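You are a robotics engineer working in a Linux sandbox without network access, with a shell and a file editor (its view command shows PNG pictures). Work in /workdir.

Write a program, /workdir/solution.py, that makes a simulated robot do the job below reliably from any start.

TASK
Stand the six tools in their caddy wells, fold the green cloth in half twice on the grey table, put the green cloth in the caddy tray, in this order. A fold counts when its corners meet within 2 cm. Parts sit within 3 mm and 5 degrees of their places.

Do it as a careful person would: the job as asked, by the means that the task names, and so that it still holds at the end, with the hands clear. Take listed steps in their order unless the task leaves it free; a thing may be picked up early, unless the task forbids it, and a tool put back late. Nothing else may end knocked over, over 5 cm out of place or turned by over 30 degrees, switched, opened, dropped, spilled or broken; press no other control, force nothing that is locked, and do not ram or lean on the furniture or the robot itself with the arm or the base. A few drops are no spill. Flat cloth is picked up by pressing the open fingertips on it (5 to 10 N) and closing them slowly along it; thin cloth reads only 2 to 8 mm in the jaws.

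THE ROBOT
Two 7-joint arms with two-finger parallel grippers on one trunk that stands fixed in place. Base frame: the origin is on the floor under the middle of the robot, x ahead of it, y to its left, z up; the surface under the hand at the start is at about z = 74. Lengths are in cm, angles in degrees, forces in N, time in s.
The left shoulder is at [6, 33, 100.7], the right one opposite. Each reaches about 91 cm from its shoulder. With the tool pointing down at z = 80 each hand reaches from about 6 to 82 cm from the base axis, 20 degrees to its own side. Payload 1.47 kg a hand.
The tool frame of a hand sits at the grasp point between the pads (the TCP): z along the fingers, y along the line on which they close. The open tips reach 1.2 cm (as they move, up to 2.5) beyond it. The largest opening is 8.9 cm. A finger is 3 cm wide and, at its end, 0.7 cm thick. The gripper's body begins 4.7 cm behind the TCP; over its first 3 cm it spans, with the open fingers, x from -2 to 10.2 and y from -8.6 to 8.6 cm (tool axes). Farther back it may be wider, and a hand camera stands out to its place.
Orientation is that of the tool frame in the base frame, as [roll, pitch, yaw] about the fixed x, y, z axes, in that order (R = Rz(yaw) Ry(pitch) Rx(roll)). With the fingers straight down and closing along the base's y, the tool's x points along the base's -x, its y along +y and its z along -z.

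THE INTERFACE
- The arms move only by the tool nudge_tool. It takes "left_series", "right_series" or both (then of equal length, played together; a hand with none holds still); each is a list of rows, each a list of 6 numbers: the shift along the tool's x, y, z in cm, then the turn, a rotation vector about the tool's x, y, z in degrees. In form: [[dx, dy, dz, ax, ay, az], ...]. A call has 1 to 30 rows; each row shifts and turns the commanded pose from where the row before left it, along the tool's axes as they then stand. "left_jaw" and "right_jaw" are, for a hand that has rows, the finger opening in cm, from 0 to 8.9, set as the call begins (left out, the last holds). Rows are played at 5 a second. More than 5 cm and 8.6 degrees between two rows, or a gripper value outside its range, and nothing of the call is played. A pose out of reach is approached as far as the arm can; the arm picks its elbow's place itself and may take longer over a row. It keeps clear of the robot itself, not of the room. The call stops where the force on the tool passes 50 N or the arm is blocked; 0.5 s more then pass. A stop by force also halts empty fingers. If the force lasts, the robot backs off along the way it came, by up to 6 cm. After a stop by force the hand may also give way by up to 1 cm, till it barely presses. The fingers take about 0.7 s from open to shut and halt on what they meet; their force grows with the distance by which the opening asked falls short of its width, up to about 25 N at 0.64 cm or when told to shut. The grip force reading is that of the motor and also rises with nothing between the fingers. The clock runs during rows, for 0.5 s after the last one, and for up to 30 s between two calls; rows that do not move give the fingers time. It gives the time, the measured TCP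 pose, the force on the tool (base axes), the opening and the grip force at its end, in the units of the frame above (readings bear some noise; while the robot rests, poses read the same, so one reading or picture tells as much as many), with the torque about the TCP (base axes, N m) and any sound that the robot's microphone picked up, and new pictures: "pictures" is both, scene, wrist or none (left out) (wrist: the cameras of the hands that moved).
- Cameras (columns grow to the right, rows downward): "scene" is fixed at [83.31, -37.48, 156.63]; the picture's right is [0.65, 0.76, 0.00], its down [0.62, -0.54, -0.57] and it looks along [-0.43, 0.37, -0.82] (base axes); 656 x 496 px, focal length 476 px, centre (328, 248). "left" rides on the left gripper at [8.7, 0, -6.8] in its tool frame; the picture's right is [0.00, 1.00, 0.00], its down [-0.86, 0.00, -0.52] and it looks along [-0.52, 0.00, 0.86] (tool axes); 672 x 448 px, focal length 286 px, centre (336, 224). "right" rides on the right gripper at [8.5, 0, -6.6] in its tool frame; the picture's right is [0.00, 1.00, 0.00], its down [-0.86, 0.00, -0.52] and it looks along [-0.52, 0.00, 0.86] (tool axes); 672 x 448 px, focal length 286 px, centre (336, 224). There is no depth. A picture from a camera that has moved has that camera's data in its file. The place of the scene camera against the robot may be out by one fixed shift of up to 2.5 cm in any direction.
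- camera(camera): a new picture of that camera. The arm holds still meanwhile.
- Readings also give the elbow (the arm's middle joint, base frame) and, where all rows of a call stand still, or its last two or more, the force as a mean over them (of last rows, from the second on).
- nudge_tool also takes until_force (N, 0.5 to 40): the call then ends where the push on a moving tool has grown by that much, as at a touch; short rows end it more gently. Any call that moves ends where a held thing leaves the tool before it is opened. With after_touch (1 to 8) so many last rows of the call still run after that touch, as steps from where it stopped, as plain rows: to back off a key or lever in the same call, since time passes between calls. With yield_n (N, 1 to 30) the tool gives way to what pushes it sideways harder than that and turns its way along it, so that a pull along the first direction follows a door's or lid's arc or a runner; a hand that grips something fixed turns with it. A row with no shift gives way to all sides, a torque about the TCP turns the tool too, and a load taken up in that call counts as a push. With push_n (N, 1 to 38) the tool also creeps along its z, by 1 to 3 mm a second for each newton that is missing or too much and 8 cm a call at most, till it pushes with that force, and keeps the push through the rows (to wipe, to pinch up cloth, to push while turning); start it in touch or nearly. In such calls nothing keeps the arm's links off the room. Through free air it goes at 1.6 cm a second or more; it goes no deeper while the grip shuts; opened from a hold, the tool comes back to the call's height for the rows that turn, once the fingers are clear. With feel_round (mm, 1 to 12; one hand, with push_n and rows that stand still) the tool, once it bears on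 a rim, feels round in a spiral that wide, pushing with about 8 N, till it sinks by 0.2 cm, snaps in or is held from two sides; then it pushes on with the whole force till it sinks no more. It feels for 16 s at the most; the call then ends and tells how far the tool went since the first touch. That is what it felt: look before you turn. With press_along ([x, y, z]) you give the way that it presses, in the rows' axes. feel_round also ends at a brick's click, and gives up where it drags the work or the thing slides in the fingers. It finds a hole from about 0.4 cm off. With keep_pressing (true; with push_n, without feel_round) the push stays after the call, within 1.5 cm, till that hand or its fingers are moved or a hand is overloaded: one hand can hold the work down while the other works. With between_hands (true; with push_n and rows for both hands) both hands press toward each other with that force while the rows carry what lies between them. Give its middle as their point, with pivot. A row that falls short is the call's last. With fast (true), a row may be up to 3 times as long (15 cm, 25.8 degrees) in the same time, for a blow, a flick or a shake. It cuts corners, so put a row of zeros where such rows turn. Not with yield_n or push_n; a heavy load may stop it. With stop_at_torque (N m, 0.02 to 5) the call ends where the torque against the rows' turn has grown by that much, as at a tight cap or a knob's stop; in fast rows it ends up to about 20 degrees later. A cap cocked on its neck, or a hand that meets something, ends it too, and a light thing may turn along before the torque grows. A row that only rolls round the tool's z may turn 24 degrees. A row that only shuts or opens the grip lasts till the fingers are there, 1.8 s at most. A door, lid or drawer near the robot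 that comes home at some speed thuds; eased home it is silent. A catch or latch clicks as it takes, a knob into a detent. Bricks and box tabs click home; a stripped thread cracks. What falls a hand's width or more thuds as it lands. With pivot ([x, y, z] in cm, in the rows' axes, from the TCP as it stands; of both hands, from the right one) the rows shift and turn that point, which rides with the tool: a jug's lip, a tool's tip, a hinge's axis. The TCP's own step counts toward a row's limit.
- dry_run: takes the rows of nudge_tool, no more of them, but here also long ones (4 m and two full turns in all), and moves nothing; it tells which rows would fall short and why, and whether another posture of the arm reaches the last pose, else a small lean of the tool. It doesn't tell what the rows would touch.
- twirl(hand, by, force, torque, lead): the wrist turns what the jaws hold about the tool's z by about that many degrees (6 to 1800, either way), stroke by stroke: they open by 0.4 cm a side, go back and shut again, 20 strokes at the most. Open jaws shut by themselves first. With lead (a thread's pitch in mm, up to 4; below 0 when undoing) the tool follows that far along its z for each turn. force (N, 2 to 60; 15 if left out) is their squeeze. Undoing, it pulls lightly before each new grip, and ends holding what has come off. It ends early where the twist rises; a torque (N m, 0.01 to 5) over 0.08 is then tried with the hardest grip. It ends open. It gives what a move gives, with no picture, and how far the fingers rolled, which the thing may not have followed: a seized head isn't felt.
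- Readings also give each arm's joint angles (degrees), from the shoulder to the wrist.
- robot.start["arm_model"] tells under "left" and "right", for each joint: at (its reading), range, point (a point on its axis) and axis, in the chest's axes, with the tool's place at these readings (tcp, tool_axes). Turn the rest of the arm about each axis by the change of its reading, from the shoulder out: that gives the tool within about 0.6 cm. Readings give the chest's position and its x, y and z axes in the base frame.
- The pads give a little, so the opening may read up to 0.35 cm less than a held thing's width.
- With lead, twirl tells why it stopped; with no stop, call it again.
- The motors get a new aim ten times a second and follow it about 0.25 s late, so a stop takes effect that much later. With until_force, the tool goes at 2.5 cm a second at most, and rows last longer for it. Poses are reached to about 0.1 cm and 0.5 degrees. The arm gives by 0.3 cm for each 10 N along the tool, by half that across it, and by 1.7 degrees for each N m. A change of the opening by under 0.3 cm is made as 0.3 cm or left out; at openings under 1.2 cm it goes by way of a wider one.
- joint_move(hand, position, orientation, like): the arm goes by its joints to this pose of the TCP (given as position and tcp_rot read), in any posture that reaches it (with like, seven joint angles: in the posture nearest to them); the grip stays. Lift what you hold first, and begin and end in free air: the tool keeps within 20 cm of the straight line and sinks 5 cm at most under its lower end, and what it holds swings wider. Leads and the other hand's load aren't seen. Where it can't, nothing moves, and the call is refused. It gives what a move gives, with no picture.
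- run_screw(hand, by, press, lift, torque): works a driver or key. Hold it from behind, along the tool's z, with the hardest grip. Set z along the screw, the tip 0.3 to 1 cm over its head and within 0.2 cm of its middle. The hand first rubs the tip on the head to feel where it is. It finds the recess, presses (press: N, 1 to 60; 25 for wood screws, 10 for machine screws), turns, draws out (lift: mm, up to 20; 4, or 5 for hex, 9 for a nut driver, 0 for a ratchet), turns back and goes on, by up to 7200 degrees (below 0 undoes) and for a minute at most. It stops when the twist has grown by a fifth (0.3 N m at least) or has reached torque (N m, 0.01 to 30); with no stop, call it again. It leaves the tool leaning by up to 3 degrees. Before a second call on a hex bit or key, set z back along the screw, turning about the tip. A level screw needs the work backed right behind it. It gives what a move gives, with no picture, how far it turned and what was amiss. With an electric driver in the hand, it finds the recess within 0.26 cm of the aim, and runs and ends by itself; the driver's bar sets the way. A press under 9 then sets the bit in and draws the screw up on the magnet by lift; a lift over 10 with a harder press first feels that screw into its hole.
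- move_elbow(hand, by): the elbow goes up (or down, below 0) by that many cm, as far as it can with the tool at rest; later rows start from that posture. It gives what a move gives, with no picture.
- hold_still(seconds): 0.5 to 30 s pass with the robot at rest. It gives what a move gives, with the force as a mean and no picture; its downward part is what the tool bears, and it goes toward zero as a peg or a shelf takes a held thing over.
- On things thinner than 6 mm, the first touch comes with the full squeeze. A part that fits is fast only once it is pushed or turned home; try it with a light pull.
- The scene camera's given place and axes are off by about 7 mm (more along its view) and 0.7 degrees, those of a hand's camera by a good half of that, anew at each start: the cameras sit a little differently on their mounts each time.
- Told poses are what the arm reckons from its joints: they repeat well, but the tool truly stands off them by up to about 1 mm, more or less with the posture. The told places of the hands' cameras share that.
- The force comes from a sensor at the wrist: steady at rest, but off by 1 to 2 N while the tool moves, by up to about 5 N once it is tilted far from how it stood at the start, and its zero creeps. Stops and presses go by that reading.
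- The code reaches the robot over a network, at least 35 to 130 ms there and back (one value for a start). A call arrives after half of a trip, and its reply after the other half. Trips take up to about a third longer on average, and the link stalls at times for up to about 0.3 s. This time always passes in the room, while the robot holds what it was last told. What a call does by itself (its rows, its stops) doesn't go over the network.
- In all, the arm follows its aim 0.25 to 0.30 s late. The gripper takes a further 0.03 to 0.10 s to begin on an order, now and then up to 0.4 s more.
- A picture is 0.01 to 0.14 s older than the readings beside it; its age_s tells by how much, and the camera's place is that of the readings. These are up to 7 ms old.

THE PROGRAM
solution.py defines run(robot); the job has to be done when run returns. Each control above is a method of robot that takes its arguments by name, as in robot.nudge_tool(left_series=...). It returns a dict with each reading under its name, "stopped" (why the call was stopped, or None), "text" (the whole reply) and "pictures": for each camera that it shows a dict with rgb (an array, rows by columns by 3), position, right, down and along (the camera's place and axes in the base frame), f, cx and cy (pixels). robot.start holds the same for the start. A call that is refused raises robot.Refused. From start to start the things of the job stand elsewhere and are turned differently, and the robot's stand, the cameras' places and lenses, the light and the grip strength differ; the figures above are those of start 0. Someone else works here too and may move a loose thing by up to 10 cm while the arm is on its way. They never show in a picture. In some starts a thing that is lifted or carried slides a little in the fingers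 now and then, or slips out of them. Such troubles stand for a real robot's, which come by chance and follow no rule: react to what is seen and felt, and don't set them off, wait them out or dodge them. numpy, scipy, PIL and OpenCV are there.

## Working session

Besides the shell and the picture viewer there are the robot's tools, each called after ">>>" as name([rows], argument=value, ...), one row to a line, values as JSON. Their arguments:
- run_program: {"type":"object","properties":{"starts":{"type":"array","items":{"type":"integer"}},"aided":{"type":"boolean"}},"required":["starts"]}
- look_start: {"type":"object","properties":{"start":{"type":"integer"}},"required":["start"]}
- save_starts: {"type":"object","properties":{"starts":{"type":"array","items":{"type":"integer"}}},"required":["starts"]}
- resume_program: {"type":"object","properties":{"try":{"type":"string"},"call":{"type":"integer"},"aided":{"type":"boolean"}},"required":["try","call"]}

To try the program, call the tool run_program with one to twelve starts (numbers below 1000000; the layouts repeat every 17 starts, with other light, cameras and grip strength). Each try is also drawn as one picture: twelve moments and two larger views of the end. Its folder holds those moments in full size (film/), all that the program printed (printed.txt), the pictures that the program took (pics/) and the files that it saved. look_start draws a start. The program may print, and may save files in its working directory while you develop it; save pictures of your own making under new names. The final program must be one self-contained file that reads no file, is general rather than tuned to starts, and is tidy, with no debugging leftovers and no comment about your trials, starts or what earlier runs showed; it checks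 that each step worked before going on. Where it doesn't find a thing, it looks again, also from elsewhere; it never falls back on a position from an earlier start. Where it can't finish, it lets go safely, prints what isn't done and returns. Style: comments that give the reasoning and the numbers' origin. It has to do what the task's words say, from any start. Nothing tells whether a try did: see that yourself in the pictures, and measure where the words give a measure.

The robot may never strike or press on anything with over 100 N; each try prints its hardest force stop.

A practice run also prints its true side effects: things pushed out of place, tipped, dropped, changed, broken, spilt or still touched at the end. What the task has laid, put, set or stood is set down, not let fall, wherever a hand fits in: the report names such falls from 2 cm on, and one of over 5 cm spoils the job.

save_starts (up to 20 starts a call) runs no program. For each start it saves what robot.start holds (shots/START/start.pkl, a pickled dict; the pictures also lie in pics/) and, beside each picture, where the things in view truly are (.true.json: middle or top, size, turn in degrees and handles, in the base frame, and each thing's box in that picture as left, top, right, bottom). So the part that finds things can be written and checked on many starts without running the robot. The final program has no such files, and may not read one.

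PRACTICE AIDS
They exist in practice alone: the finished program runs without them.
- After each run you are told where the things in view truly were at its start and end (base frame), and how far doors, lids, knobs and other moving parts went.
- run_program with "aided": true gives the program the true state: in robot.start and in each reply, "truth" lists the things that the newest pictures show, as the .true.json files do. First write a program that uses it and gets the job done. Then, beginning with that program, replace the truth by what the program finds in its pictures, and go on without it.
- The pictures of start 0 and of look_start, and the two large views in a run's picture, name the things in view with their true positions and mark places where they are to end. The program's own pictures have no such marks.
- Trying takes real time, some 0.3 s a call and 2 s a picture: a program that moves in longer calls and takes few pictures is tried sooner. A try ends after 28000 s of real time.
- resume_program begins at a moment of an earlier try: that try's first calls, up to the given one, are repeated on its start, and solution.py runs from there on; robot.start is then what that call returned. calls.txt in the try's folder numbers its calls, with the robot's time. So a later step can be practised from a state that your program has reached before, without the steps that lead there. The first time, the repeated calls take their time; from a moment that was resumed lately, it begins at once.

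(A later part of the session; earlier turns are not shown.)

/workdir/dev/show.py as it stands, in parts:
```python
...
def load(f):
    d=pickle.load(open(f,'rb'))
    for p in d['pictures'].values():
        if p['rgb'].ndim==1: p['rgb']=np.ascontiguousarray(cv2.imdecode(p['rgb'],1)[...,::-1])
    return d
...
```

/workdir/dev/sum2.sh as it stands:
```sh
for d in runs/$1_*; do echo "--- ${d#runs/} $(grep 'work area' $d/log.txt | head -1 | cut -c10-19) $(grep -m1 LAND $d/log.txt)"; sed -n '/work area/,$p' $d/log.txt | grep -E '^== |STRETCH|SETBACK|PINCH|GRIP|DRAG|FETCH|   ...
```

```bash
cd /workdir && sed -n 292,346p src/cloth_do.py; cat src/cloth_see.py; cat dev/logger.py
```

```text
        """How easy the harder pinch and both are, and their poses, were the cloth shifted so."""
        find = self.side_pose if self.by_side else self.tip_pose
        merits, poses = zip(*(find(hand, self.tips[hand], self.tips[OTHER[hand]], shift) for hand in HANDS))
        return min(merits), sum(merits), dict(zip(HANDS, poses))

    def tip_pose(self, hand, tip, other, shift):
        """A pinch just inside a tip, best with its crease nearly along the line that halves the tip.

        A crease across the tip stays in the cloth as a dog-ear, so such a pinch is set deeper.
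        """
        options = []
        for turn in (25, -25, 0, 45, -45, 70, -70, 90):
            depth = np.clip(0.6 + 1.9 / np.tan(np.radians(tip.angle / 2)), 2.7 + abs(turn) / 60, 4.3)
            merit, p = self.hands.pinch_pose(hand, tip.point + depth * tip.inward + shift, heading(tip.inward) + 90 + turn,
                                             3.5, other and other.point + 3 * other.inward + shift)
            options.append((merit - 1.5 * ((abs(turn) - 20) / 70) ** 2, p))
        return max(options, key=lambda option: option[0])

    def side_pose(self, hand, tip, other, shift):
        """A pinch that closes along the edge, so that it doesn't turn the edge in, and spares the corner.

        The two are 23 cm apart; a sharp tip is made of two layers and gets the wider berth.
        """
        onward = SIDE[hand] * self.along
        inset = (self.apart - 23) * np.clip(0.5 + (other.angle - tip.angle) / 250, 0.35, 0.65)
        on_edge = self.edge[np.abs((self.edge - tip.point) @ onward - inset) < 1.5].mean(axis=0) + shift
        for depth in (0.8, 1.8):
            merit, p = self.hands.pinch_pose(hand, on_edge + depth * self.inward, heading(onward), 3.2, on_edge + 23 * onward)
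            if np.linalg.norm(p[4:]) < 3 or p[4:] @ self.inward > 0:
                break
        return merit, p


class Spreading:
    def __init__(self, hands):
        self.hands, self.arms = hands, hands.arms
        self.chance = np.random.default_rng(0)
        self.widest, self.luck, self.drags = 0.0, 0.0, 0

    def step(self, outline):
        """Lay the cloth out once more, or first bring it to where both hands can."""
        # Lays that open it no further may keep the same fold in it, so then the choice is varied.
        self.luck = 0.0 if outline.area > self.widest + 30 else min(self.luck + 0.25, 1.5)
        self.widest = max(self.widest, outline.area)
        hold, poses, shift = self.choose(outline)
        self.drags = self.drags + 1 if shift is not None else 0
        if shift is not None and self.hands.drag(outline, shift):
            return
        if shift is not None or hold is None:
            self.fetch(outline)
        else:
            self.lay_out(outline, hold, poses)

    def choose(self, outline):
        """The hold that promises most, its poses, and the shift that the cloth needs first, if any."""


# ---------------------------------------------------------------------------
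# Seeing the cloth
# ---------------------------------------------------------------------------

CLOTH = 31.5   # the side of the square cloth, measured lying flat
SPACING = 0.1  # cm between the points of an outline


def greenness(view):
    """About 0.33 on the cloth, 0.17 where it shines, and near 0 on grey and on teal."""
    r, g, b = cv2.split(cv2.GaussianBlur(view.rgb, (0, 0), 0.8))
    return (g - np.maximum(r, b)) / (g + 0.12)


def fit_line(points):
    middle = points.mean(axis=0)
    direction = np.linalg.svd(points - middle, full_matrices=False)[2][0]
    return middle, direction * np.sign(direction @ (points[-1] - points[0]))


def crossing(a, u, b, v):
    return a + u * ((b - a) @ across(v)) / (u @ across(v))


class Corner:
    """A jutting point of the cloth's outline, with the two edges that run from it."""

    def __init__(self, outline, index):
        steps = np.arange(int(36 / SPACING))
        count = len(outline.points)
        lines, self.lengths, wobble = [], [], 0.0
        for way in (1, -1):
            arm = outline.points[(index + way * steps) % count]
            seen = outline.seen[(index + way * steps) % count]
            middle, direction = fit_line(arm[4:26])
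            wobble = max(wobble, np.std((arm[4:26] - middle) @ across(direction)))
            lines.append((middle, direction))
            self.lengths.append(self._straight_length(arm, seen))
        self.edges = [direction for _, direction in lines]
        self.angle = np.degrees(np.arccos(np.clip(self.edges[0] @ self.edges[1], -1, 1)))
        self.inward = unit(self.edges[0] + self.edges[1])
        self.index, self.point = index, outline.points[index]
        meeting = crossing(*lines[0], *lines[1]) if 25 < self.angle < 150 else self.point
        blunt = dist(meeting, self.point)
        if blunt < 0.5:
            self.point = meeting
        # A corner of the cloth itself that lies flat is square, sharp and straight-edged;
        # what a fold makes of the outline seldom is all three. Under 1 is a sure one.
        self.doubt = np.linalg.norm([(self.angle - 90) / 9, blunt / 0.55, wobble / 0.06])

    @staticmethod
    def _straight_length(arm, seen):
        """How far the outline runs on without a bend."""
        end = 10
        while end + 5 < len(arm) and seen[end:end + 5].all():
            chord = arm[end + 5] - arm[3]
            if np.abs((arm[3:end + 5] - arm[3]) @ across(unit(chord))).max() > 0.12 + 0.028 * np.linalg.norm(chord):
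                break
            end += 5
        return dist(arm[end], arm[0])


class Box:
    """A rectangle round an outline's points, leaving out the few that jut most. Its length lies along `way`."""

    def __init__(self, points, way):
        self.way, self.axes = way, np.array([way, across(way)])
        low, high = np.percentile(points @ self.axes.T, (7, 93), axis=0)
        self.middle, self.size = (low + high) / 2 @ self.axes, high - low
        self.length, self.width = self.size
        self.points = (points - self.middle) @ self.axes.T
        self.off = np.abs((np.abs(self.points) - self.size / 2).max(axis=1))
        self.misfit = self.off.max()

    def to_base(self, local):
        return self.middle + np.asarray(local, float) @ self.axes

    def edge(self, axis, end, round_about, within, at=None):
        """Where the outline truly crosses that axis at one end (1 or -1), by a line through a stretch of it."""
        out, along = self.points[:, axis], self.points[:, 1 - axis]
        stretch = (end * out > 0) & (np.abs(along - round_about) < within)
        return np.polyval(np.polyfit(along[stretch], out[stretch], 1), round_about if at is None else at)

    def corner(self, *ends):
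        """Where the two sides at a corner would meet, and how far short of that the cloth ends."""
        at = np.array(ends) * self.size / 2
        meeting = np.array([self.edge(k, ends[k], at[1 - k] - 6 * ends[1 - k], 3, at[1 - k]) for k in (0, 1)])
        return meeting, np.linalg.norm(self.points - meeting, axis=1).min()


class Outline:
    """The edge of the largest green patch in a view, as it lies on the level z."""

    def __init__(self, view, z):
        self.view, self.z = view, z
        self.green = greenness(view)
        fine = cv2.resize(self.green, None, fx=3, fy=3, interpolation=cv2.INTER_LINEAR) > 0.14
        contours = cv2.findContours(fine.astype(np.uint8), cv2.RETR_EXTERNAL, cv2.CHAIN_APPROX_NONE)[0]
        self.area, self.corners, self.whole = 0.0, [], False
        if not contours or max(map(cv2.contourArea, contours)) < 9 * 300:
            return
        points = view.on_plane((max(contours, key=cv2.contourArea)[:, 0] - 1) / 3, z)
        points = ndimage.gaussian_filter1d(points, 2.0, axis=0, mode="wrap")
        run = np.r_[0, np.cumsum(np.linalg.norm(np.diff(points, axis=0), axis=1))]
        self.points = np.column_stack([np.interp(np.arange(0, run[-1], SPACING), run, c) for c in points.T])
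        x, y = self.points.T
        self.area = (x @ np.roll(y, -1) - y @ np.roll(x, -1)) / 2
        if self.area < 0:
            self.points, self.area = self.points[::-1], -self.area
        self.middle = (self.points.min(axis=0) + self.points.max(axis=0)) / 2
        moments = cv2.moments(self.points.astype(np.float32))
        self.centre = np.array([moments["m10"], moments["m01"]]) / moments["m00"]

        # The edge isn't the cloth's own at the picture's border or beside the black fingers.
        pixels = view.pixels(on_level(self.points, z))
        black = (cv2.blur(view.rgb.max(axis=2), (3, 3)) < 0.3) & (self.green < 0.1)
        black = cv2.morphologyEx(black.astype(np.uint8), cv2.MORPH_OPEN, np.ones((5, 5)))
        self.seen = view.inside(pixels) & (sample(cv2.dilate(black, np.ones((9, 9))), pixels) == 0)
        self.whole = self.seen.mean() > 0.99

        ahead = np.roll(self.points, -18, axis=0) - self.points
        behind = self.points - np.roll(self.points, 18, axis=0)
        bend = wrap(heading(ahead.T) - heading(behind.T))
        clear = ndimage.minimum_filter1d(self.seen, 31, mode="wrap")
        peaks = (bend == ndimage.maximum_filter1d(bend, 31, mode="wrap")) & (bend > 35) & clear
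        self.corners = [Corner(self, i) for i in np.flatnonzero(peaks)]

    def covers(self, points):
        """For each point on the table, whether the cloth lies there."""
        return sample(self.green, self.view.pixels(on_level(points, self.z))) > 0.14

    def agreement(self, other, point):
        """The share of the spots round the point, as far as the other outline's view shows them, on which both agree."""
        spots = point + np.array(list(itertools.product(np.arange(-4, 4.1, 0.5), repeat=2)))
        pixels = other.view.pixels(on_level(spots, self.z))
        spots = spots[other.view.inside(pixels) & (sample(other.view.clear, pixels) > 0.5)]
        return np.mean(self.covers(spots) == other.covers(spots))

    def between(self, a, b):
        """The edge from one corner to another, the shorter way round, and the way into the cloth from it."""
        steps = int(wrap(b.index - a.index, len(self.points)))
        edge = self.points[(a.index + np.sign(steps) * np.arange(abs(steps))) % len(self.points)]
        return edge, np.sign(steps) * across(unit(b.point - a.point))

    def box(self, way):
        """The rectangle that fits the edge best, with its first axis about along `way`."""
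        boxes = [Box(self.points, towards(heading(way) + turn)) for turn in np.arange(-44, 45, 4)]
        rough = min(boxes, key=lambda box: box.off.mean()).way
        boxes = [Box(self.points, towards(heading(rough) + turn)) for turn in np.arange(-3, 3.1, 0.5)]
        return min(boxes, key=lambda box: box.off.mean())

import time as _time, pickle as _pickle
np.set_printoptions(precision=2, suppress=True, linewidth=200)
_logf = open('log.txt', 'w', buffering=1)
def log(*a): print(*a, file=_logf)
class Logged:
    """development only: logs every call, keeps the pictures"""
    def __init__(s, robot):
        s._r = robot; s.start = robot.start; s.Refused = robot.Refused; s.n = 0; s.tr = robot.start.get('truth', []); s.last = robot.start
        s.t0 = _time.time()
    def truth(s, name):
        for t in s.tr:
            if t['name'] == name: return t
    def __getattr__(s, name):
        def f(**a):
            t = _time.time()
            r = getattr(s._r, name)(**a)
            s.n += 1
            if 'truth' in r: s.tr = r['truth']
            if 'left_position' in r: s.last = r
            hs = [h for h in ('left', 'right') if h + '_series' in a or a.get('hand') == h]
            o = ' '.join('%s=%s' % (k, v) for k, v in a.items() if not k.endswith('series') and k != 'pictures')
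            st = (r.get('stopped') or '')
            st = 'TOUCH' if 'as much as was asked' in st else st[:90]
            log('  #%d %s w%.0f t%s %s %s' % (s.n, name[:5], _time.time() - s.t0, r.get('time_s'), o, st),
                  *['| %s %s %s F%s g%s %s j7 %s' % (h[0], np.round(Arms.pose(type('A', (Arms,), {'reading': r, '__init__': lambda s: None})(), h), 2).tolist(), len(a.get(h + '_series', [])), r.get(h + '_force'), r.get(h + '_finger_gap'), r.get(h + '_grip_force'), r[h + '_joint angles'][6]) for h in hs if h + '_position' in r])
            known = ('left_', 'right_', 'chest', 'time_s', 'left joints', 'right joints', 'stopped in', 'stops so far')
            for l in r['text'].split('\n'):
                if not l.startswith(known) and l != 'taken': log('      >', l[:260])
            if r.get('pictures'):
                d = {k: v for k, v in s.last.items() if k not in ('pictures', 'text')}
                d['truth'] = s.tr
                d['pictures'] = {c: {**p, 'rgb': cv2.imencode('.png', np.ascontiguousarray(p['rgb'][..., ::-1]))[1]} for c, p in r['pictures'].items()}
                _pickle.dump(d, open('r%03d.pkl' % s.n, 'wb'))
                c = s.truth('green cloth')
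                if c: log('      cloth', c.get('own_corners'), c.get('lies_open'), c.get('top_z'))
            return r
        return f
def DEV_truth(s, tool):
    t = s.arms.robot.truth(tool.name)
    return ('T', t['centre'], t['tilt']) if t else ()
def DEV_corners(s):
    t = s.arms.robot.truth('green cloth')
    return np.array(t['own_corners']) if t else None
def DEV_square(s, middle, way):
    c = DEV_corners(s)
    if c is None: return ()
    l = (c[:, :2] - middle) @ np.array([way, across(way)]).T
    return 'in', np.round(np.c_[15.3 - np.abs(l), c[:, 2] - 74.1], 1).tolist()
def DEV_pinch(s, poses):
    c = DEV_corners(s)
    if c is None: return
    for h, p in poses.items():
        d = np.linalg.norm(c[:, :2] - p[:2], axis=1); k = d.argmin()
        log('  PINCH', h[0], 'ABCD'[k], '%.1f' % d[k], 'closing off diag %.0f' % abs(wrap(p[3] + 90 - heading(p[:2] - c[k, :2]), 180)), 'lean %.0f' % np.linalg.norm(p[4:]))
def DEV_meet(s):
    c = DEV_corners(s)
    if c is None: return ''
    d = np.linalg.norm(c[:, None] - c, axis=2)
    return 'MEET ' + str(np.round(np.sort(d[np.triu_indices(4, 1)]), 1).tolist())
def DEV_state(s, outline, box):
    c = DEV_corners(s); extra = []
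    if s.folds:
        extra = [np.array([box.length, box.width, box.misfit]), DEV_meet(s), s.place.caddy.to_own(box.middle)]
        if c is not None:
            l = np.c_[(c[:, :2] - box.middle) @ box.axes.T, c[:, 2] - TABLE]
            log('  corners', np.round(l[np.argsort(-l[:, 2])], 1).tolist())
    if c is not None and not s.folds and outline.area > 850:
        # how far each true corner is from where a square through the others would put it
        try:
            ideal = [box.corner(*e) for e in ((-1, -1), (-1, 1), (1, 1), (1, -1))]
            pts = np.array([box.to_base(m) for m, _ in ideal])
            log('  ears', *['%s%.1f/%.1f' % ('ABCD'[k], np.linalg.norm(pts - c[k, :2], axis=1).min(), ideal[np.linalg.norm(pts - c[k, :2], axis=1).argmin()][1]) for k in range(4)])
        except Exception: pass
    log('== %s' % ('spread', 'fold1', 'fold2')[s.folds], round(outline.area), *extra, s.arms.robot.n)
def DEV_hang(s, on):
    if on:
        s.arms.stay(['right'], 1, pictures='wrist'); c = DEV_corners(s)
        if c is not None: log('** hang', s.arms.gap('right'), DEV_meet(s), np.round(c - s.arms.pose('right')[:3], 1).tolist(), s.arms.robot.n)
```

```bash
cd /workdir && tail -32 runs/029_start3/log.txt | cut -c1-330 | head -24; cat src/work.py; cat src/motion.py
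```

```text
      > right hand out of reach, approached as far as the arm can: row 1 (row 1: the arm would meet the robot's body; short by 1.2 cm and 0.0 degrees)
  #149 nudge w951 t367.3   | l [29.75, -13.84, 76.18, 90.12, 20.0, -0.06] 3 F[0.0, -0.1, 0.6] g1.53 0.0 j7 6.4 | r [30.86, -42.33, 74.97, -269.82, 19.6, 0.16] 3 F[0.0, -0.4, 0.1] g1.53 0.1 j7 -3.2
      > right hand out of reach, approached as far as the arm can: row 1 (row 1: the arm would meet the robot's body; short by 1.3 cm and 0.0 degrees)
  #150 nudge w968 t370.3   | l [33.99, 13.96, 102.07, 89.9, -0.1, -0.1] 12 F[-0.1, 0.0, 0.9] g1.53 0.0 j7 -44.8
  #151 nudge w974 t371.6 right_jaw=8.9  | r [30.86, -42.33, 74.97, -269.92, 19.6, 0.13] 17 F[-0.5, -0.1, -0.1] g8.88 0.1 j7 -3.2
      > right hand out of reach, approached as far as the arm can: row 1 (row 1: the arm would meet the robot's body; short by 2.0 cm and 0.0 degrees)
      cloth [[43.4, -11.6, 74.3], [45.4, -43.1, 74.9], [44.9, -43.9, 74.1], [44.0, -12.8, 74.1]] 0.51 75.2
SETBACK the right arm doesn't get there
  #152 nudge w976 t372.4 right_jaw=8.9  | r [30.86, -42.33, 74.97, -269.82, 19.6, 0.16] 17 F[-0.5, -0.1, 0.1] g8.88 0.0 j7 -3.2
      > right hand out of reach, approached as far as the arm can: row 1 (row 1: the arm would meet the robot's body; short by 2.0 cm and 0.0 degrees)
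      cloth [[43.4, -11.6, 74.3], [45.4, -43.1, 74.9], [44.9, -43.9, 74.1], [44.0, -12.8, 74.1]] 0.51 75.2
SETBACK the right arm doesn't get there
  #153 nudge w978 t373.2 right_jaw=8.9  | r [30.86, -42.33, 74.97, -269.82, 19.6, 0.16] 17 F[-0.6, 0.0, 0.0] g8.88 0.0 j7 -3.2
      > right hand out of reach, approached as far as the arm can: row 1 (row 1: the arm would meet the robot's body; short by 2.0 cm and 0.0 degrees)
      cloth [[43.4, -11.6, 74.3], [45.4, -43.1, 74.9], [44.9, -43.9, 74.1], [44.0, -12.8, 74.1]] 0.51 75.2
SETBACK the right arm doesn't get there
  #154 nudge w980 t374.1 right_jaw=8.9  | r [30.86, -42.33, 74.97, -269.92, 19.6, 0.13] 17 F[-0.6, -0.2, 0.1] g8.88 0.1 j7 -3.2
      > right hand out of reach, approached as far as the arm can: row 1 (row 1: the arm would meet the robot's body; short by 2.0 cm and 0.0 degrees)
      cloth [[43.4, -11.6, 74.3], [45.4, -43.1, 74.9], [44.9, -43.9, 74.1], [44.0, -12.8, 74.1]] 0.51 75.2
SETBACK the right arm doesn't get there
  #155 nudge w982 t374.9 right_jaw=8.9  | r [30.86, -42.33, 74.97, -269.92, 19.6, 0.13] 17 F[-0.6, -0.1, -0.1] g8.88 0.0 j7 -3.2
      > right hand out of reach, approached as far as the arm can: row 1 (row 1: the arm would meet the robot's body; short by 2.0 cm and 0.0 degrees)
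      cloth [[43.4, -11.6, 74.3], [45.4, -43.1, 74.9], [44.9, -43.9, 74.1], [44.0, -12.8, 74.1]] 0.51 75.2
SETBACK the right arm doesn't get there


# ---------------------------------------------------------------------------
# The workplace: what is known of the things, and how to look at them
# ---------------------------------------------------------------------------

CLEAR = 88.0  # fingertips at this height pass over the tallest tool (85.2) and any heap of cloth
PARKED = {"left": pose((30, 45), 104, 120), "right": pose((33, -47), 104, -150)}


class Workplace:
    def __init__(self, robot):
        self.arms = Arms(robot)
        self.mount = {hand: np.zeros(6) for hand in HANDS}
        self.table = Table()
        self.caddy = None
        self.tools = the_tools()

    def go(self, **move):
        """A move that is meant to touch nothing."""
        if not self.arms.move(**move):
            raise Setback(self.arms.reading["stopped"])
        for hand in HANDS:
            if hand in move and dist(self.arms.pose(hand)[:3], np.atleast_2d(move[hand])[-1, :3]) > 2.5:
                raise Setback(f"the {hand} arm doesn't get there")

    def way_to(self, hand, p):
        """The way to a pose: up, over and down."""
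        here = self.arms.pose(hand)
        if dist(here[:2], p[:2]) < 1.5 and abs(here[3] - p[3]) < 10:
            return [p]
        up = at_height(here, max(here[2], CLEAR))
        if SIDE[hand] * here[1] < -15:
            up[0] = max(up[0], 33)  # straight up it would meet the other arm's shoulder
        return [up, at_height(p, max(p[2], CLEAR)), p]

    def park(self, hand):
        if dist(self.arms.pose(hand)[:3], PARKED[hand][:3]) > 3:
            self.go(**{hand: self.way_to(hand, PARKED[hand])})

    def view(self, hand):
        """The picture that the hand's camera took at the end of the last move."""
        view = View(self.arms.reading["pictures"][hand], self.mount[hand])
        view.hide_fingers(self.arms.pose(hand)[:3], self.arms.tool_axes(hand), self.arms.gap(hand))
        return view

    def look(self, hand, p, jaw=OPEN):
        self.go(**{hand: self.way_to(hand, in_reach(hand, p))}, jaw=jaw, rest=1, look=True)
        return self.view(hand)

    def find_caddy(self):
        """Look for the caddy, first where the left hand works best, then round that."""
        self.park("right")
        for target in ((46, 7), (46, -12), (46, 26), (62, 7), (34, 7), (46, 7)):
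            view = self.look("left", aimed((*target, RIM), 109, 180, tilt=14))
            score, caddy = spot_caddy(view)
            log('spot', score, caddy and caddy.place)  # DEV
            if score > 0.42:
                self.caddy = caddy
                self.table.add(view, caddy)
                return
        raise GiveUp("I can't find the caddy")

    def calibrate(self, hand):
        """Find how the camera sits on the hand, from the caddy's edges as seen from all round.

        Its told place is off by more than the 1 mm of play that a tool has in its well.
        """
        for _ in range(4):
            self.park(OTHER[hand])
            wells = on_level(self.caddy.to_base((0, 7)), RIM)
            arm = heading(wells[:2] - SHOULDER[hand][:2])
            views, edges, caddies = [], [], []
            for turn, z, tilt, aside in ((70, 92, 0, 0), (180, 101, 20, 7), (180, 92, 0, -7), (290, 92, 0, 0)):
                yaw = arm + SIDE[hand] * turn
                view = self.look(hand, aimed(wells + on_level(aside * towards(yaw + 90), 0), z, yaw, tilt))
                score, caddy = spot_caddy(view, self.caddy)
                if score < 0.3:
                    break
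                self.table.add(view, caddy)
                caddy, found, _ = trace_caddy(view, caddy, np.zeros(6), 2.0)
                views.append(view), edges.append(found), caddies.append(caddy)
            else:
                caddy, mount, share = fit_caddy(views, edges, caddies[-1], np.zeros(6), 2.0)
                log('calibrated', hand, caddy.place, mount, share, self.table.near, self.table.left)  # DEV
                # Under half of the edges fit if the caddy was moved between the views.
                if share > 0.45:
                    self.caddy, self.mount[hand] = caddy, mount
                    return
            self.find_caddy()
        raise GiveUp("I can't see the caddy's edges well enough")

    def follow_caddy(self, hand, views):
        """Where the views show the caddy, if it's still near its known place."""
        mount, caddy = self.mount[hand], self.caddy
        for _ in range(2):
            traced = [trace_caddy(view, caddy, mount, 0.01) for view in views]
            caddy, _, share = fit_caddy(views, [edges for _, edges, _ in traced], traced[0][0], mount, 0.01)
            score = np.mean([edge_score(view, caddy) for view in views])
            log('follow', caddy.place, share, score)  # DEV
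            if share > 0.4 and score > 0.35:
                return caddy
            caddy = spot_caddy(views[0])[1] or self.caddy
        return None
import itertools

import cv2
import numpy as np
from scipy import ndimage
from scipy.optimize import least_squares, minimize
from scipy.spatial.transform import Rotation

# ---------------------------------------------------------------------------
# Moving the hands
#
# A pose is [x, y, z, yaw, lean_x, lean_y]: the place of the shut fingertips,
# the hand's turn about the vertical (0: camera toward the robot, fingers
# closing along y) and the degrees by which the fingers point toward +x and +y.
# ---------------------------------------------------------------------------

HANDS = ("left", "right")
SHOULDER = {"left": np.array([6.0, 33.0, 100.7]), "right": np.array([6.0, -33.0, 100.7])}
SIDE = {"left": 1, "right": -1}
OTHER = {"left": "right", "right": "left"}
TIP = 2.5    # the shut fingertips lie this far beyond the TCP
OPEN = 8.9   # the largest opening


class Setback(Exception):
    """An attempt failed; it's worth a new look and another one."""


class GiveUp(Exception):
    """A step can't be finished; the text says why."""


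def unit(v):
    v = np.asarray(v, float)
    return v / (np.linalg.norm(v) + 1e-12)


def heading(v):
    return np.degrees(np.arctan2(v[1], v[0]))


def towards(degrees):
    return np.array([np.cos(np.radians(degrees)), np.sin(np.radians(degrees))])


def across(v):
    """v turned a quarter to the left."""
    return np.array([-v[1], v[0]])


def wrap(degrees, period=360.0):
    return (degrees + period / 2) % period - period / 2


def dist(a, b):
    return float(np.linalg.norm(np.asarray(a) - np.asarray(b)))


def pose(xy, z, yaw, lean=(0.0, 0.0)):
    return np.array([xy[0], xy[1], z, yaw, lean[0], lean[1]], float)


def at_height(p, z):
    return pose(p, z, p[3], p[4:])


def axes(p):
    """The tool's axes (columns) at a pose."""
    lean = Rotation.from_rotvec([p[5], -p[4], 0.0], degrees=True)
    return (lean * Rotation.from_euler("z", p[3], degrees=True)).as_matrix() @ np.diag([-1.0, 1.0, -1.0])


def reach_left_over(hand, p):
    """How much farther (cm) the arm could stretch at this pose.

    From the arm model: the wrist joint lies 24.7 cm behind the TCP and 7.6 cm
    off the tool's axis, and comes at most 64.9 cm from the shoulder.
    """
    z = axes(p)[:, 2]
    to_shoulder = SHOULDER[hand] - (p[:3] - (TIP + 24.7) * z)
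    along = to_shoulder @ z
    return 64.9 - np.hypot(along, np.linalg.norm(to_shoulder - along * z) - 7.6)


def free_yaw(hand, xy, yaw):
    """The yaw, give or take full turns, as the last joint can do it, and its room (degrees).

    That joint is at its stop where the camera points back along the arm.
    """
    arm = heading(np.asarray(xy[:2]) - SHOULDER[hand][:2])
    turn = (SIDE[hand] * (yaw - arm)) % 360
    return arm + SIDE[hand] * turn, 180 - abs(turn - 180)


def in_reach(hand, p, spare=2.5):
    """The pose, leant away from the shoulder no more than the arm needs to get there."""
    outward = unit(p[:2] - SHOULDER[hand][:2])
    for lean in range(0, 42, 2):
        q = pose(p, p[2], p[3], p[4:] + lean * outward)
        if reach_left_over(hand, q) >= spare:
            break
    return q


def finger_tips(opening):
    """How far the fingertips lie beyond the TCP: the fingers swing back as they open."""
    return np.interp(opening, (2, 4, 6, OPEN), (TIP, 2.4, 2.1, 1.2))


def hand_boxes(opening):
    """Boxes round one half of the hand, in tool axes from the shut fingertips: (least, most).

    Finger, its root, its knuckle, the body with the camera, and the wrist.
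    """
    half, tip = opening / 2, finger_tips(opening) - TIP
    return np.array([[(-1.5, half, -7), (1.5, half + 1.3, tip)],
                     [(-1.7, half, -7), (1.7, half + 2.5, tip - 3.6)],
                     [(-2.0, half, -7), (2.0, half + 4.1, tip - 5.2)],
                     [(-2.0, 0, -30), (10.2, 5.0, -7)],
                     [(-5.0, 0, -30), (5.0, 5.0, -10)]])


def hand_clearance(p, opening, balls):
    """The least distance from the hand to the balls (x, y, z, radius)."""
    local = (balls[:, :3] - p[:3]) @ axes(p)
    local[:, 1] = np.abs(local[:, 1])
    boxes = hand_boxes(opening)[:, :, None]
    outside = np.maximum(np.maximum(boxes[:, 0] - local, local - boxes[:, 1]), 0)
    return np.min(np.linalg.norm(outside, axis=2) - balls[:, 3], initial=9.0)


def aimed(target, z, yaw, tilt=0.0, off=14.0):
    """The pose, with the fingertips at z, whose camera sees the target `off` degrees from the tool's axis."""
    p = pose((0, 0), z, yaw, -tilt * towards(yaw))
    camera = axes(p) @ (8.6, 0, -6.7 - TIP)
    ray = axes(p) @ (-np.sin(np.radians(off)), 0, np.cos(np.radians(off)))
    p[:2] = np.asarray(target[:2]) - camera[:2] - ray[:2] * (target[2] - z - camera[2]) / ray[2]
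    return p


class Arms:
    """Both arms, moved by poses in the base frame."""

    def __init__(self, robot):
        self.robot = robot
        self.reading = robot.start

    def call(self, control, **arguments):
        self.reading = getattr(self.robot, control)(**arguments)
        return self.reading

    def tool_axes(self, hand):
        return Rotation.from_euler("xyz", self.reading[hand + "_tcp_rot"], degrees=True).as_matrix()

    def tcp(self, hand):
        return np.array(self.reading[hand + "_position"], float)

    def gap(self, hand):
        return self.reading[hand + "_finger_gap"]

    def force(self, hand):
        return np.array(self.reading[hand + "_force"], float)

    def pose(self, hand):
        R = self.tool_axes(hand)
        lean = unit(R[:2, 2]) * np.degrees(np.arccos(np.clip(-R[2, 2], -1, 1)))
        upright = Rotation.from_rotvec([-lean[1], lean[0], 0.0], degrees=True).as_matrix() @ R
        # The last joint reads 180 less than the hand's turn against the arm, which tells the full turns.
        tip = self.tcp(hand) + TIP * R[:, 2]
        arm = heading(tip[:2] - SHOULDER[hand][:2])
        rough = arm + SIDE[hand] * (self.reading[hand + "_joint angles"][6] + 180)
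        return pose(tip, tip[2], rough + wrap(heading(-upright[:2, 0]) - rough), lean)

    def move(self, step=4.0, turn=8.0, jaw=None, rest=0, look=False, **options):
        """Take the hands (left=, right=: a pose or a list of poses) along their ways together.

        A row is at most `step` cm and `turn` degrees long; `rest` rows stand
        still at the end. Returns whether the move ran to its end.
        """
        ways = {h: np.vstack([self.pose(h), options.pop(h)]) for h in HANDS if h in options}
        legs = np.max([self._leg_rows(way, step, turn) for way in ways.values()], axis=0)
        marks = np.r_[0.0, np.cumsum(np.maximum(legs, 1e-3))]
        count = int(np.ceil(marks[-1]))
        times = np.linspace(0, marks[-1], count + 1)
        if step > 1.5 and "until_force" not in options:
            # A short first and last row keep held things from swinging and the arm from lagging.
            count += 1
            times = np.r_[0.0, (np.arange(1, count) - 0.5) / (count - 1), 1.0] * marks[-1]
        rows = {}
        for hand, way in ways.items():
            poses = np.column_stack([np.interp(times, marks, column) for column in way.T])
            rows[hand] = [self._row(a, b) for a, b in zip(poses, poses[1:])] + [[0.0] * 6] * rest
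        for first in range(0, count + rest, 30):
            arguments = dict(options)
            for hand in rows:
                arguments[hand + "_series"] = rows[hand][first:first + 30]
                opening = jaw.get(hand) if isinstance(jaw, dict) else jaw
                if opening is not None and first == 0:
                    arguments[hand + "_jaw"] = float(opening)
            if look and first + 30 >= count + rest:
                arguments["pictures"] = "wrist"
            if self.call("nudge_tool", **arguments)["stopped"]:
                return False
        return True

    def stay(self, hands, rows=1, jaw=None, **options):
        """Rows that stand still: for the fingers, for pressing or for a mean of the force."""
        for hand in hands:
            options[hand + "_series"] = [[0.0] * 6] * rows
            if jaw is not None:
                options[hand + "_jaw"] = float(jaw)
        return not self.call("nudge_tool", **options)["stopped"]

    @staticmethod
    def _leg_rows(way, step, turn):
        change = np.diff(way, axis=0)
        angle = np.abs(change[:, 3]) + np.linalg.norm(change[:, 4:], axis=1)
        return np.maximum(np.linalg.norm(change[:, :3], axis=1) / step, angle / turn)

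    @staticmethod
    def _row(a, b):
        Ra, Rb = axes(a), axes(b)
        shift = Ra.T @ ((b[:3] - TIP * Rb[:, 2]) - (a[:3] - TIP * Ra[:, 2]))
        return [float(v) for v in np.r_[shift, Rotation.from_matrix(Ra.T @ Rb).as_rotvec(degrees=True)]]
```

```bash
cd /workdir && for s in 3 5 2; do echo "--- $s"; grep -n -B3 -A3 -m2 "would meet" runs/029_start$s/log.txt | cut -c1-300 | tail -9; done; echo; sed -n '/^== fold2 260/,$p' runs/029_start7/log.txt | cut -c1-260 | grep -v cloth | head -40; echo; sed -n '/^== spread 496/,$p' runs/029_start8/log.txt | cut -c1-260 | grep -v cloth | head -14
```

```text
--- 3
346-  #146 nudge w935 t364.7   | l [31.02, -13.82, 74.68, 90.2, 20.0, 0.07] 18 F[-0.1, 0.3, 0.2] g0.92 28.1 j7 6.1 | r [30.86, -42.32, 75.01, -269.92, 19.7, 0.13] 18 F[-0.1, -0.2, 0.4] g0.24 27.3 j7 -3.2
347-  #147 nudge w942 t365.7 left_jaw=1.5 right_jaw=1.5  | l [31.02, -13.93, 74.8, 90.1, 20.0, 0.03] 1 F[0.1, 0.5, 0.4] g1.53 0.0 j7 5.9 | r [30.86, -42.33, 74.97, -269.82, 19.6, 0.16] 1 F[-0.3, -0.4, 0.0] g1.53 0.0 j7 -3.2
348-  #148 nudge w946 t366.5   | l [29.85, -13.88, 74.93, 90.12, 20.0, -0.06] 2 F[-0.2, 0.2, 0.4] g1.53 0.0 j7 7.5 | r [30.87, -42.33, 74.97, -269.82, 19.6, 0.16] 2 F[-0.1, -0.3, 0.1] g1.53 0.1 j7 -3.2
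349:      > right hand out of reach, approached as far as the arm can: row 1 (row 1: the arm would meet the robot's body; short by 1.2 cm and 0.0 degrees)
350-  #149 nudge w951 t367.3   | l [29.75, -13.84, 76.18, 90.12, 20.0, -0.06] 3 F[0.0, -0.1, 0.6] g1.53 0.0 j7 6.4 | r [30.86, -42.33, 74.97, -269.82, 19.6, 0.16] 3 F[0.0, -0.4, 0.1] g1.53 0.1 j7 -3.2
351:      > right hand out of reach, approached as far as the arm can: row 1 (row 1: the arm would meet the robot's body; short by 1.3 cm and 0.0 degrees)
352-  #150 nudge w968 t370.3   | l [33.99, 13.96, 102.07, 89.9, -0.1, -0.1] 12 F[-0.1, 0.0, 0.9] g1.53 0.0 j7 -44.8
353-  #151 nudge w974 t371.6 right_jaw=8.9  | r [30.86, -42.33, 74.97, -269.92, 19.6, 0.13] 17 F[-0.5, -0.1, -0.1] g8.88 0.1 j7 -3.2
354-      > right hand out of reach, approached as far as the arm can: row 1 (row 1: the arm would meet the robot's body; short by 2.0 cm and 0.0 degrees)
--- 5
362-  #157 nudge w1066 t395.0   | l [28.5, -15.37, 74.99, 89.72, 20.0, -0.2] 2 F[0.4, 0.3, 0.2] g1.52 0.0 j7 22.3 | r [28.45, -43.98, 75.01, -270.24, 19.9, 0.12] 2 F[-1.1, -1.3, 0.1] g1.52 0.1 j7 102.7
363-  #158 nudge w1069 t395.8   | l [28.53, -15.31, 76.26, 89.8, 20.0, -0.07] 3 F[0.4, 0.9, -0.2] g1.52 0.2 j7 20.6 | r [28.42, -44.02, 76.0, -270.22, 19.8, 0.03] 3 F[-1.1, -1.4, 0.1] g1.52 0.0 j7 96.6
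364:      > right hand out of reach, approached as far as the arm can: row 1 (row 1: the arm would meet the robot's body; short by 0.3 cm and 0.0 degrees)
365-  #159 nudge w1073 t399.0   | l [34.07, 13.96, 102.03, 89.9, 0.4, -0.3] 13 F[0.7, 0.5, -0.1] g1.52 0.1 j7 -62.9
366-  #160 nudge w1076 t400.4 right_jaw=8.9  | r [28.43, -44.0, 76.0, -270.23, 19.8, 0.12] 17 F[-1.0, -1.1, 0.0] g8.84 0.1 j7 96.7
367:      > right hand out of reach, approached as far as the arm can: row 1 (row 1: the arm would meet the robot's body; short by 1.9 cm and 0.0 degrees)
368-      cloth [[45.4, -14.1, 74.4], [45.2, -45.5, 74.9], [45.3, -46.0, 74.1], [45.2, -14.2, 74.2]] 0.5 75.0
369-SETBACK the right arm doesn't get there
370-  #161 nudge w1078 t401.3 right_jaw=8.9  | r [28.43, -44.0, 76.0, -270.23, 19.8, 0.12] 17 F[-1.0, -1.1, 0.1] g8.84 0.0 j7 96.7
--- 2

== fold2 260 [16.29 16.23  0.54] MEET [0.9, 1.3, 1.4, 1.8, 2.1, 2.8] [-49.98   5.36] 205
  tray merits [6.37 7.97 3.85 5.97 5.83 8.49]
  #206 nudge w1496 t521.0   | l [29.97, 44.98, 103.98, 120.1, 0.15, -0.26] 9 F[-0.2, -0.5, -1.3] g1.49 0.1 j7 -57.0
  #207 nudge w1499 t523.1 right_jaw=6.0  | r [37.94, -42.11, 85.0, -176.7, -0.11, 0.09] 7 F[-0.2, 0.1, 0.2] g5.97 0.0 j7 110.7
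  same right 0.986159169550173
  PINCH r B 14.9 closing off diag 30 lean 0
  #208 nudge w1503 t527.2 until_force=4 right_jaw=6.0  | r [37.98, -42.13, 76.49, -177.2, -0.1, -0.0] 6 F[-0.4, 0.1, 0.2] g5.97 0.0 j7 103.8
  #209 nudge w1510 t529.5 until_force=3 TOUCH | r [37.93, -42.05, 73.96, -177.3, -0.0, 0.1] 7 F[-0.1, -0.5, 2.4] g5.97 0.6 j7 100.5
  #210 nudge w1515 t530.5 push_n=6  | r [37.96, -42.05, 73.94, -176.8, 0.3, 0.02] 2 F[-0.3, -0.4, 4.3] g5.99 1.0 j7 99.8
  #211 nudge w1530 t532.6 push_n=6 right_jaw=0.0  | r [37.88, -42.07, 74.4, -176.8, 0.31, -0.18] 1 F[-0.9, 0.8, 6.2] g0.92 22.2 j7 100.3
  GRIP 6 6 0.92
  #212 nudge w1537 t533.6   | r [37.87, -42.01, 75.22, -176.9, 0.31, -0.18] 2 F[-0.1, 0.1, 0.3] g0.76 19.1 j7 101.2
  #213 nudge w1556 t536.5   | r [37.56, -34.26, 92.04, -177.3, -0.01, 0.2] 11 F[-0.4, -0.3, -0.4] g0.76 19.4 j7 123.6
  #214 nudge w1592 t540.7   | r [43.79, -2.93, 101.79, -179.03, 6.18, 8.67] 30 F[0.0, 0.0, -0.3] g0.76 19.5 j7 175.4
      > right hand out of reach, approached as far as the arm can: row 18 (row 18: joint 6, 7 at its end (1 is at the shoulder); short by 1.4 cm and 0.0 degrees)
  #215 nudge w1604 t542.6   | r [43.12, -3.99, 93.2, -179.22, 2.66, 3.23] 6 F[0.1, 0.1, 0.0] g0.76 18.5 j7 171.6
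SETBACK the right arm doesn't get there
  #216 nudge w1608 t543.6   | l [30.03, 45.0, 103.96, 120.0, 0.1, -0.17] 2 F[-0.2, -0.6, -1.1] g1.49 0.0 j7 -57.0
  #217 nudge w1635 t547.7   | r [30.98, -16.13, 76.16, -179.2, 0.1, -0.2] 17 F[0.1, 0.0, 0.7] g0.76 19.4 j7 143.6
  #218 nudge w1640 t548.8 right_jaw=3.0  | r [31.0, -16.12, 76.18, -179.2, 0.1, -0.2] 1 F[-0.1, 0.2, 0.2] g2.97 0.0 j7 143.6
  #219 nudge w1644 t549.6   | r [31.01, -16.13, 76.38, -179.2, 0.1, -0.2] 1 F[-0.1, 0.0, 0.0] g2.97 0.1 j7 143.8
  #220 nudge w1649 t550.9   | r [31.06, -16.06, 80.37, -179.1, 0.1, -0.2] 3 F[0.1, -0.2, 0.7] g2.97 0.0 j7 147.1
  #221 nudge w1652 t552.9 right_jaw=8.9  | r [35.05, -15.99, 97.98, -179.9, 17.6, 0.03] 7 F[0.5, -0.1, 0.3] g8.88 0.2 j7 154.3
  corners [[-0.6, 9.5, 1.2], [-3.1, 9.7, 0.3], [3.8, 10.7, 0.2], [-3.4, 7.7, 0.1]]
== fold2 176 [12.19 18.73  4.97] MEET [2.0, 2.7, 3.5, 4.6, 7.0, 7.8] [-30.18  10.09] 221
  #222 nudge w1655 t555.0 right_jaw=8.9  | r [26.45, -17.14, 111.99, -180.3, 18.4, -0.1] 7 F[0.3, -0.2, 0.1] g8.88 0.0 j7 162.7
== spread 172 222
  hold -4.9 [ 43.11 -14.42] [ 22.59 -19.03] False -1.0 None
  hold -6.5 [ 43.2  -21.22] [ 22.59 -19.03] False -0.3 None
  #223 nudge w1658 t557.0 left_jaw=3.5 right_jaw=3.5  | l [34.69, 28.61, 99.57, 136.8, -0.15, 0.14] 21 F[0.4, -0.1, -1.1] g3.48 0.0 j7 -24.6 | r [24.99, -17.7, 106.69, -200.21, 14.29, -0.03] 21 F[0.4, -0.3, 0.3] g3.48 0.1 j7 175.4
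      > right hand out of reach, approached as far as the arm can: row 5 (row 5: joint 6, 7 at its end (1 is at the shoulder); short by 1.4 cm and 6.0 degrees)
SETBACK the left arm doesn't get there
  #224 nudge w1661 t558.7 right_jaw=8.9  | r [26.91, -17.18, 112.04, -180.07, 18.2, 0.17] 5 F[0.8, -0.3, 0.3] g8.88 0.1 j7 162.9
== spread 172 224
  hold -4.3 [ 43.14 -14.42] [ 22.57 -19.07] False -1.0 None
  hold -6.2 [ 43.25 -21.24] [ 22.57 -19.07] False -0.2 None
  #225 nudge w1664 t560.4 left_jaw=3.5 right_jaw=3.5  | l [37.76, 18.14, 96.77, 147.3, -0.08, 0.05] 19 F[0.5, -0.5, -1.2] g3.48 0.0 j7 -5.5 | r [25.41, -17.67, 106.93, -200.21, 14.29, -0.03] 19 F[0.2, -0.4, 0.1] g3.51 0.1 j7 175.1
      > right hand out of reach, approached as far as the arm can: row 4 (row 4: joint 6, 7 at its end (1 is at the shoulder); short by 0.7 cm and 3.0 degrees)
SETBACK the left arm doesn't get there
  #226 nudge w1666 t562.1 right_jaw=8.9  | r [26.93, -17.17, 111.98, -180.0, 18.3, 0.0] 5 F[0.6, -0.2, 0.0] g8.88 0.1 j7 162.4

== spread 496 188
  hold 3.6 [ 44.82 -10.91] [ 45.56 -42.52] False 3.7 None
  hold 1.0 [ 61.02 -12.35] [ 45.56 -42.52] False 1.3 None
  hold 0.7 [ 44.82 -10.91] [ 59.15 -40.51] False 0.4 None
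  #189 nudge w1308 t476.5 left_jaw=3.5 right_jaw=3.5  | l [44.92, -3.48, 89.86, 143.7, -0.22, 0.04] 18 F[-0.3, 0.3, 0.4] g3.53 0.0 j7 6.8 | r [45.02, -43.34, 91.8, -249.87, 3.08, -0.26] 18 F[-0.2, 0.2, 0.3] g3.53 0.0 j7 175.3
      > right hand out of reach, approached as far as the arm can: row 12 (row 12: joint 6, 7 at its end (1 is at the shoulder); short by 0.7 cm and 2.0 degrees)
SETBACK the left arm doesn't get there
  #190 nudge w1310 t478.8   | l [34.03, 14.05, 102.02, 90.1, 0.1, 0.0] 8 F[0.0, 0.1, 0.3] g3.53 0.2 j7 -52.7
  #191 nudge w1314 t482.0 right_jaw=8.9  | r [45.9, -26.69, 112.05, -180.05, 17.8, 0.27] 13 F[-0.1, -0.1, 0.2] g8.89 0.1 j7 147.5
== spread 497 191
  hold 3.5 [ 44.6  -10.89] [ 45.43 -42.49] False 3.6 None
  hold 1.6 [ 61.03 -12.31] [ 45.43 -42.49] False 1.4 None
  hold 1.5 [ 44.6  -10.89] [ 59.16 -40.54] False 0.4 None
  #192 nudge w1319 t485.2 left_jaw=3.5 right_jaw=3.5  | l [44.68, -3.54, 89.94, 144.7, -0.44, 0.07] 18 F[0.0, 0.2, 0.1] g3.53 0.1 j7 8.1 | r [46.33, -42.49, 92.97, -246.45, 4.21, 0.09] 18 F[0.1, -0.2, 0.0] g3.46 0.0 j7 175.2
```

```bash
cd /workdir && python3 - <<'E'
import pickle,glob
for s,calls in ((3,(145,151)),(6,(208,214)),(7,(179,185,221))):
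    for c in calls:
        d=pickle.load(open(f'runs/029_start{s}/r{c:03d}.pkl','rb'))
        print(s,c,d['right_position'],d['right_joint angles'],d['right_elbow'],d['left_joint angles'],d['left_elbow'])
E
python3 - <<'E'
import pickle
d=pickle.load(open('/workdir/shots/0/start.pkl','rb'))
for j in d['arm_model']['right'].get('joints',[]): print(j)
print(d['arm_model']['right'].keys())
E
```

```text
3 145 [57.02, -42.54, 93.99] [32.2, 14.8, -46.7, 108.3, 12.2, 61.7, 70.4] [17.29, -30.41, 128.12] [40.9, 45.9, 3.4, 55.5, -2.5, 74.5, -46.3] [24.5, 16.6, 117.3]
3 151 [30.02, -42.34, 77.33] [-16.8, -15.5, 10.8, 175.5, 88.0, 5.0, -3.2] [3.49, -31.2, 130.29] [62.7, -30.0, -22.4, 129.6, -11.2, 78.8, -44.7] [2.99, 43.19, 128.49]
6 208 [60.04, -42.95, 94.04] [10.9, 17.8, -24.2, 100.3, 8.0, 63.6, 75.1] [19.71, -32.61, 127.1] [68.2, 56.4, -56.6, 57.3, 47.1, 75.4, -67.6] [19.69, 10.52, 114.49]
6 214 [34.3, -28.47, 106.37] [54.5, -61.7, -24.5, 145.5, -33.0, 80.5, 41.4] [-5.9, -53.38, 118.81] [151.9, 43.6, -135.7, 128.3, 28.7, 86.4, -85.0] [-7.69, 21.5, 124.5]
7 179 [56.96, -42.79, 94.06] [42.7, 19.4, -59.7, 107.7, 18.6, 63.5, 65.5] [18.13, -28.01, 127.49] [35.7, 47.0, 13.5, 54.6, -10.4, 75.4, -43.1] [25.49, 17.48, 117.01]
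7 185 [31.16, -28.36, 106.44] [-66.8, -50.0, 34.9, 130.9, -141.8, -79.2, 137.9] [0.99, -13.71, 122.8] [49.3, -28.2, -12.1, 130.1, -5.7, 77.6, -50.4] [0.79, 40.8, 128.89]
7 221 [34.29, -15.99, 100.36] [-65.7, -58.3, 55.7, 128.0, -127.7, -77.2, 154.3] [0.3, -9.89, 118.6] [24.6, -52.5, -31.1, 134.5, -24.1, 93.2, -57.0] [-11.52, 44.01, 122.09]
dict_keys(['at', 'range', 'point', 'axis', 'slides', 'tcp', 'tool_axes'])
```

```bash
cd /workdir && ls -t dev | head -80 | tr '\n' ' '; echo; ls runs | sed 's/_start.*//' | uniq -c | tr '\n' ' '; echo; cat dev/m_catch.py; bash dev/sum2.sh 028 | cut -c1-250 | grep -E 'hang|---|fold' | head -60
```

```text
mock.py m_all.py logger.py ed.py sum2.sh sum.sh m_catch.py _main.py _v.py e5.py plan.py flat.py e4.py e3.py v.sh e2.py e1.py mk.py top.py t_plan.py t_mid.py lib.py m_cloth.py corners.py t_survey.py t_hue.py t_well.py m_exp.py build.py m_tools.py t_tool6.py t_tool5.py t_tool4.py t_tool3.py t_tool2.py t_tool.py t_shape.py t_cad2.py t_cad.py t_geo2.py t_geo.py p6.py p5.py p4.py t_out.py show.py p3.py t_col.py p2.py base0.py p1.py sheet.py overview.py 
      1 002       1 003       1 004       3 005       8 006       1 007      10 008       4 009       2 010      12 011       8 012       8 013       8 014       1 015       1 016       1 017       1 018       1 019       1 020       1 021       1 022       1 023       1 024      12 025       1 026       1 027      12 028      12 029 
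STEPS = 12; DOUBLE = (4.5, 5); BIAS = 0.15; SWAY = 0
def snapc(c):
    c.arms.stay(['right'], 1, pictures='wrist'); return DEV_corners(c)
def close(c, opening, push, slow, to=0):
    c.arms.stay(['right'], 2, push_n=push)
    if slow:
        for g in np.arange(opening - 0.5, max(to, 1.4), -0.5): c.arms.stay(['right'], 1, jaw=g, push_n=push)
    c.arms.stay(['right'], 1, jaw=to, push_n=push)
# name: opening, push, slow, across (toward free edge), lean, pre
VAR = {'base': (4.5, 6, 0, 0, 0, 0), 'slow': (4.5, 6, 1, 0, 0, 0), 'light': (4.5, 3, 1, 0, 0, 0), 'hard': (4.5, 10, 1, 0, 0, 0),
       'wide': (7, 6, 1, 0, 0, 0), 'pre': (4.5, 6, 0, 0, 0, 1), 'edge': (4, 6, 0, 7, -15, 0), 'lean': (4.5, 6, 0, 0, 15, 0)}
def catch(c, name, along):
    hands, arms = c.hands, c.arms
    opening, push, slow, off, lean, pre = VAR[name]
    o = hands.look(1); box = o.box(c.fold_way); C0 = DEV_corners(c)
    log('== before', box.size, DEV_meet(c))
    way = across(box.way) * np.sign(across(box.way) @ RIGHT)
    point = box.middle + along * way - off * box.way
    p = hands.pinch_pose('right', point, heading(way), 6)[1]; p[4:] = -lean * box.way
    if pre:
        q = p.copy(); q[:2] += (box.length / 2 - 1.2) * box.way
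        c.place.go(right=c.place.way_to('right', at_height(q, TABLE + 4)), jaw=6.5)
        arms.move(right=at_height(q, TABLE - 0.5), step=0.45, until_force=3)
        close(c, 6.5, 6, 0)
        arms.move(right=at_height(q, TABLE + 1.2), step=1); arms.stay(['right'], 1, jaw=opening); snapc(c)
        c.place.go(right=[at_height(q, TABLE + 2), at_height(p, TABLE + 2)], step=2)
    else:
        c.place.go(right=c.place.way_to('right', at_height(p, TABLE + 3)), jaw=opening)
    arms.move(right=at_height(p, TABLE - 0.5), step=0.45, until_force=3)
    close(c, opening, push, slow); gap = arms.gap('right'); hands.held = {'right': opening}
    arms.move(right=at_height(p, TABLE + 4), step=1.5); C2 = snapc(c)
    s = np.sign((C0[:, :2] - box.middle) @ way); inward = -s * ((C2 - C0)[:, :2] @ way)
    top = np.array([C0[k, 2] >= C0[s == s[k], 2].max() for k in range(4)])
    log('** catch', name, along, 'gap', gap, arms.gap('right'), 'top %.1f bottom %.1f' % (inward[top].sum(), inward[~top].sum()), inward, arms.robot.n)
    hands.press_open(push)
def relay(c):
    hands = c.hands
    o = hands.look(1); box = o.box(c.fold_way); log('== before relay', box.size, DEV_meet(c))
    ends = sorted((box.to_base((box.edge(0, 1, s * (box.width / 2 - 3), 2) - 0.3, s * box.width / 2)) for s in (1, -1)), key=lambda p: -p[1])
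    c.folds = 0; c.fold_once(o, ends); c.folds = 1
def run(robot):
    global SWAY
    rng = np.random.default_rng(int(abs(sum(robot.start['left_joint angles']) * 100 + sum(robot.start['right_position']) * 1000)))
    place = Workplace(Logged(robot)); place.find_caddy()
    for t in place.tools:
        tr = place.arms.robot.truth(t.name)
        if tr: t.foot = on_level(tr['centre'][:2], FLOOR)
    place.calibrate('right')
    c = ClothWork(place); c.allowed = 2.5; lays = 0; SWAY = rng.choice([0, 1.5])
    for k in range(7):
        try:
            o = c.hands.look(0); DEV_state(c, o, o.box(RIGHT))
            if k >= 3 and (ends := c.middle_line(o)) is not None: c.fold_once(o, ends)
            else: c.spreading.step(o)
            if c.folds: break
        except Setback as s:
            log('SETBACK', s); c.hands.put_down()
    if not c.folds: return
    names = list(rng.permutation(list(VAR)))
    try:
        for r in range(2):
            for along in (0, 7, -7): catch(c, names.pop(), along)
            relay(c)
        o = c.hands.look(1); box = o.box(c.fold_way); DEV_state(c, o, box); c.fold_again(o, box)
        o = c.hands.look(2); DEV_state(c, o, o.box(c.fold_way))
    except (Setback, GiveUp) as s:
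        log('SETBACK', s); c.hands.put_down()
--- 028_start0  28.5 -11   LAND 1.5
 == fold1 459 [16.1 29.8 2.1] MEET [2.3,3.2,28.3,29.1,30.1,30.9] [38.3 0.1 ] 242 [0.3 ] [0.3 ] SB:the fingers missed the cloth
--- 028_start1  25 -19.7   LAND 0.0
--- 028_start11  25 -11   LAND 1.5
--- 028_start13  25 -16.2   LAND 0.0
--- 028_start14  27.0 -11   LAND 0.0
--- 028_start16  28.0 -11   LAND 0.0
--- 028_start2  25 -11   LAND 0.0
--- 028_start4  28.0 -22.   LAND 0.0
 == fold1 430 [16.9 28.6 2.4] MEET [2.2,4.5,25.4,27.2,29.6,31.5] [ 3.4 33.7] 220 [0.3 ] [0.5 ] 
 == fold2 266 [17.1 16.2 1.3] MEET [0.8,1.0,2.7,3.0,3.1,3.3] [ 4.1 41.1] 239 
--- 028_start5  25 -12.2   LAND 0.0
--- 028_start6  28.0 -11   LAND 1.5
 == fold1 424 [16.6 28.2 2.5] MEET [1.0,1.2,29.3,30.1,30.1,31.0] [-27.7 19.0] 211 [0.4 ] [1.0 ] 
 == fold2 263 [17.1 15.8 0.8] MEET [0.4,1.2,1.5,1.7,2.3,2.7] [-35.5 23.4] 230 
--- 028_start7  25 -11   LAND 0.0
--- 028_start8  25 -11   LAND 0.0
```

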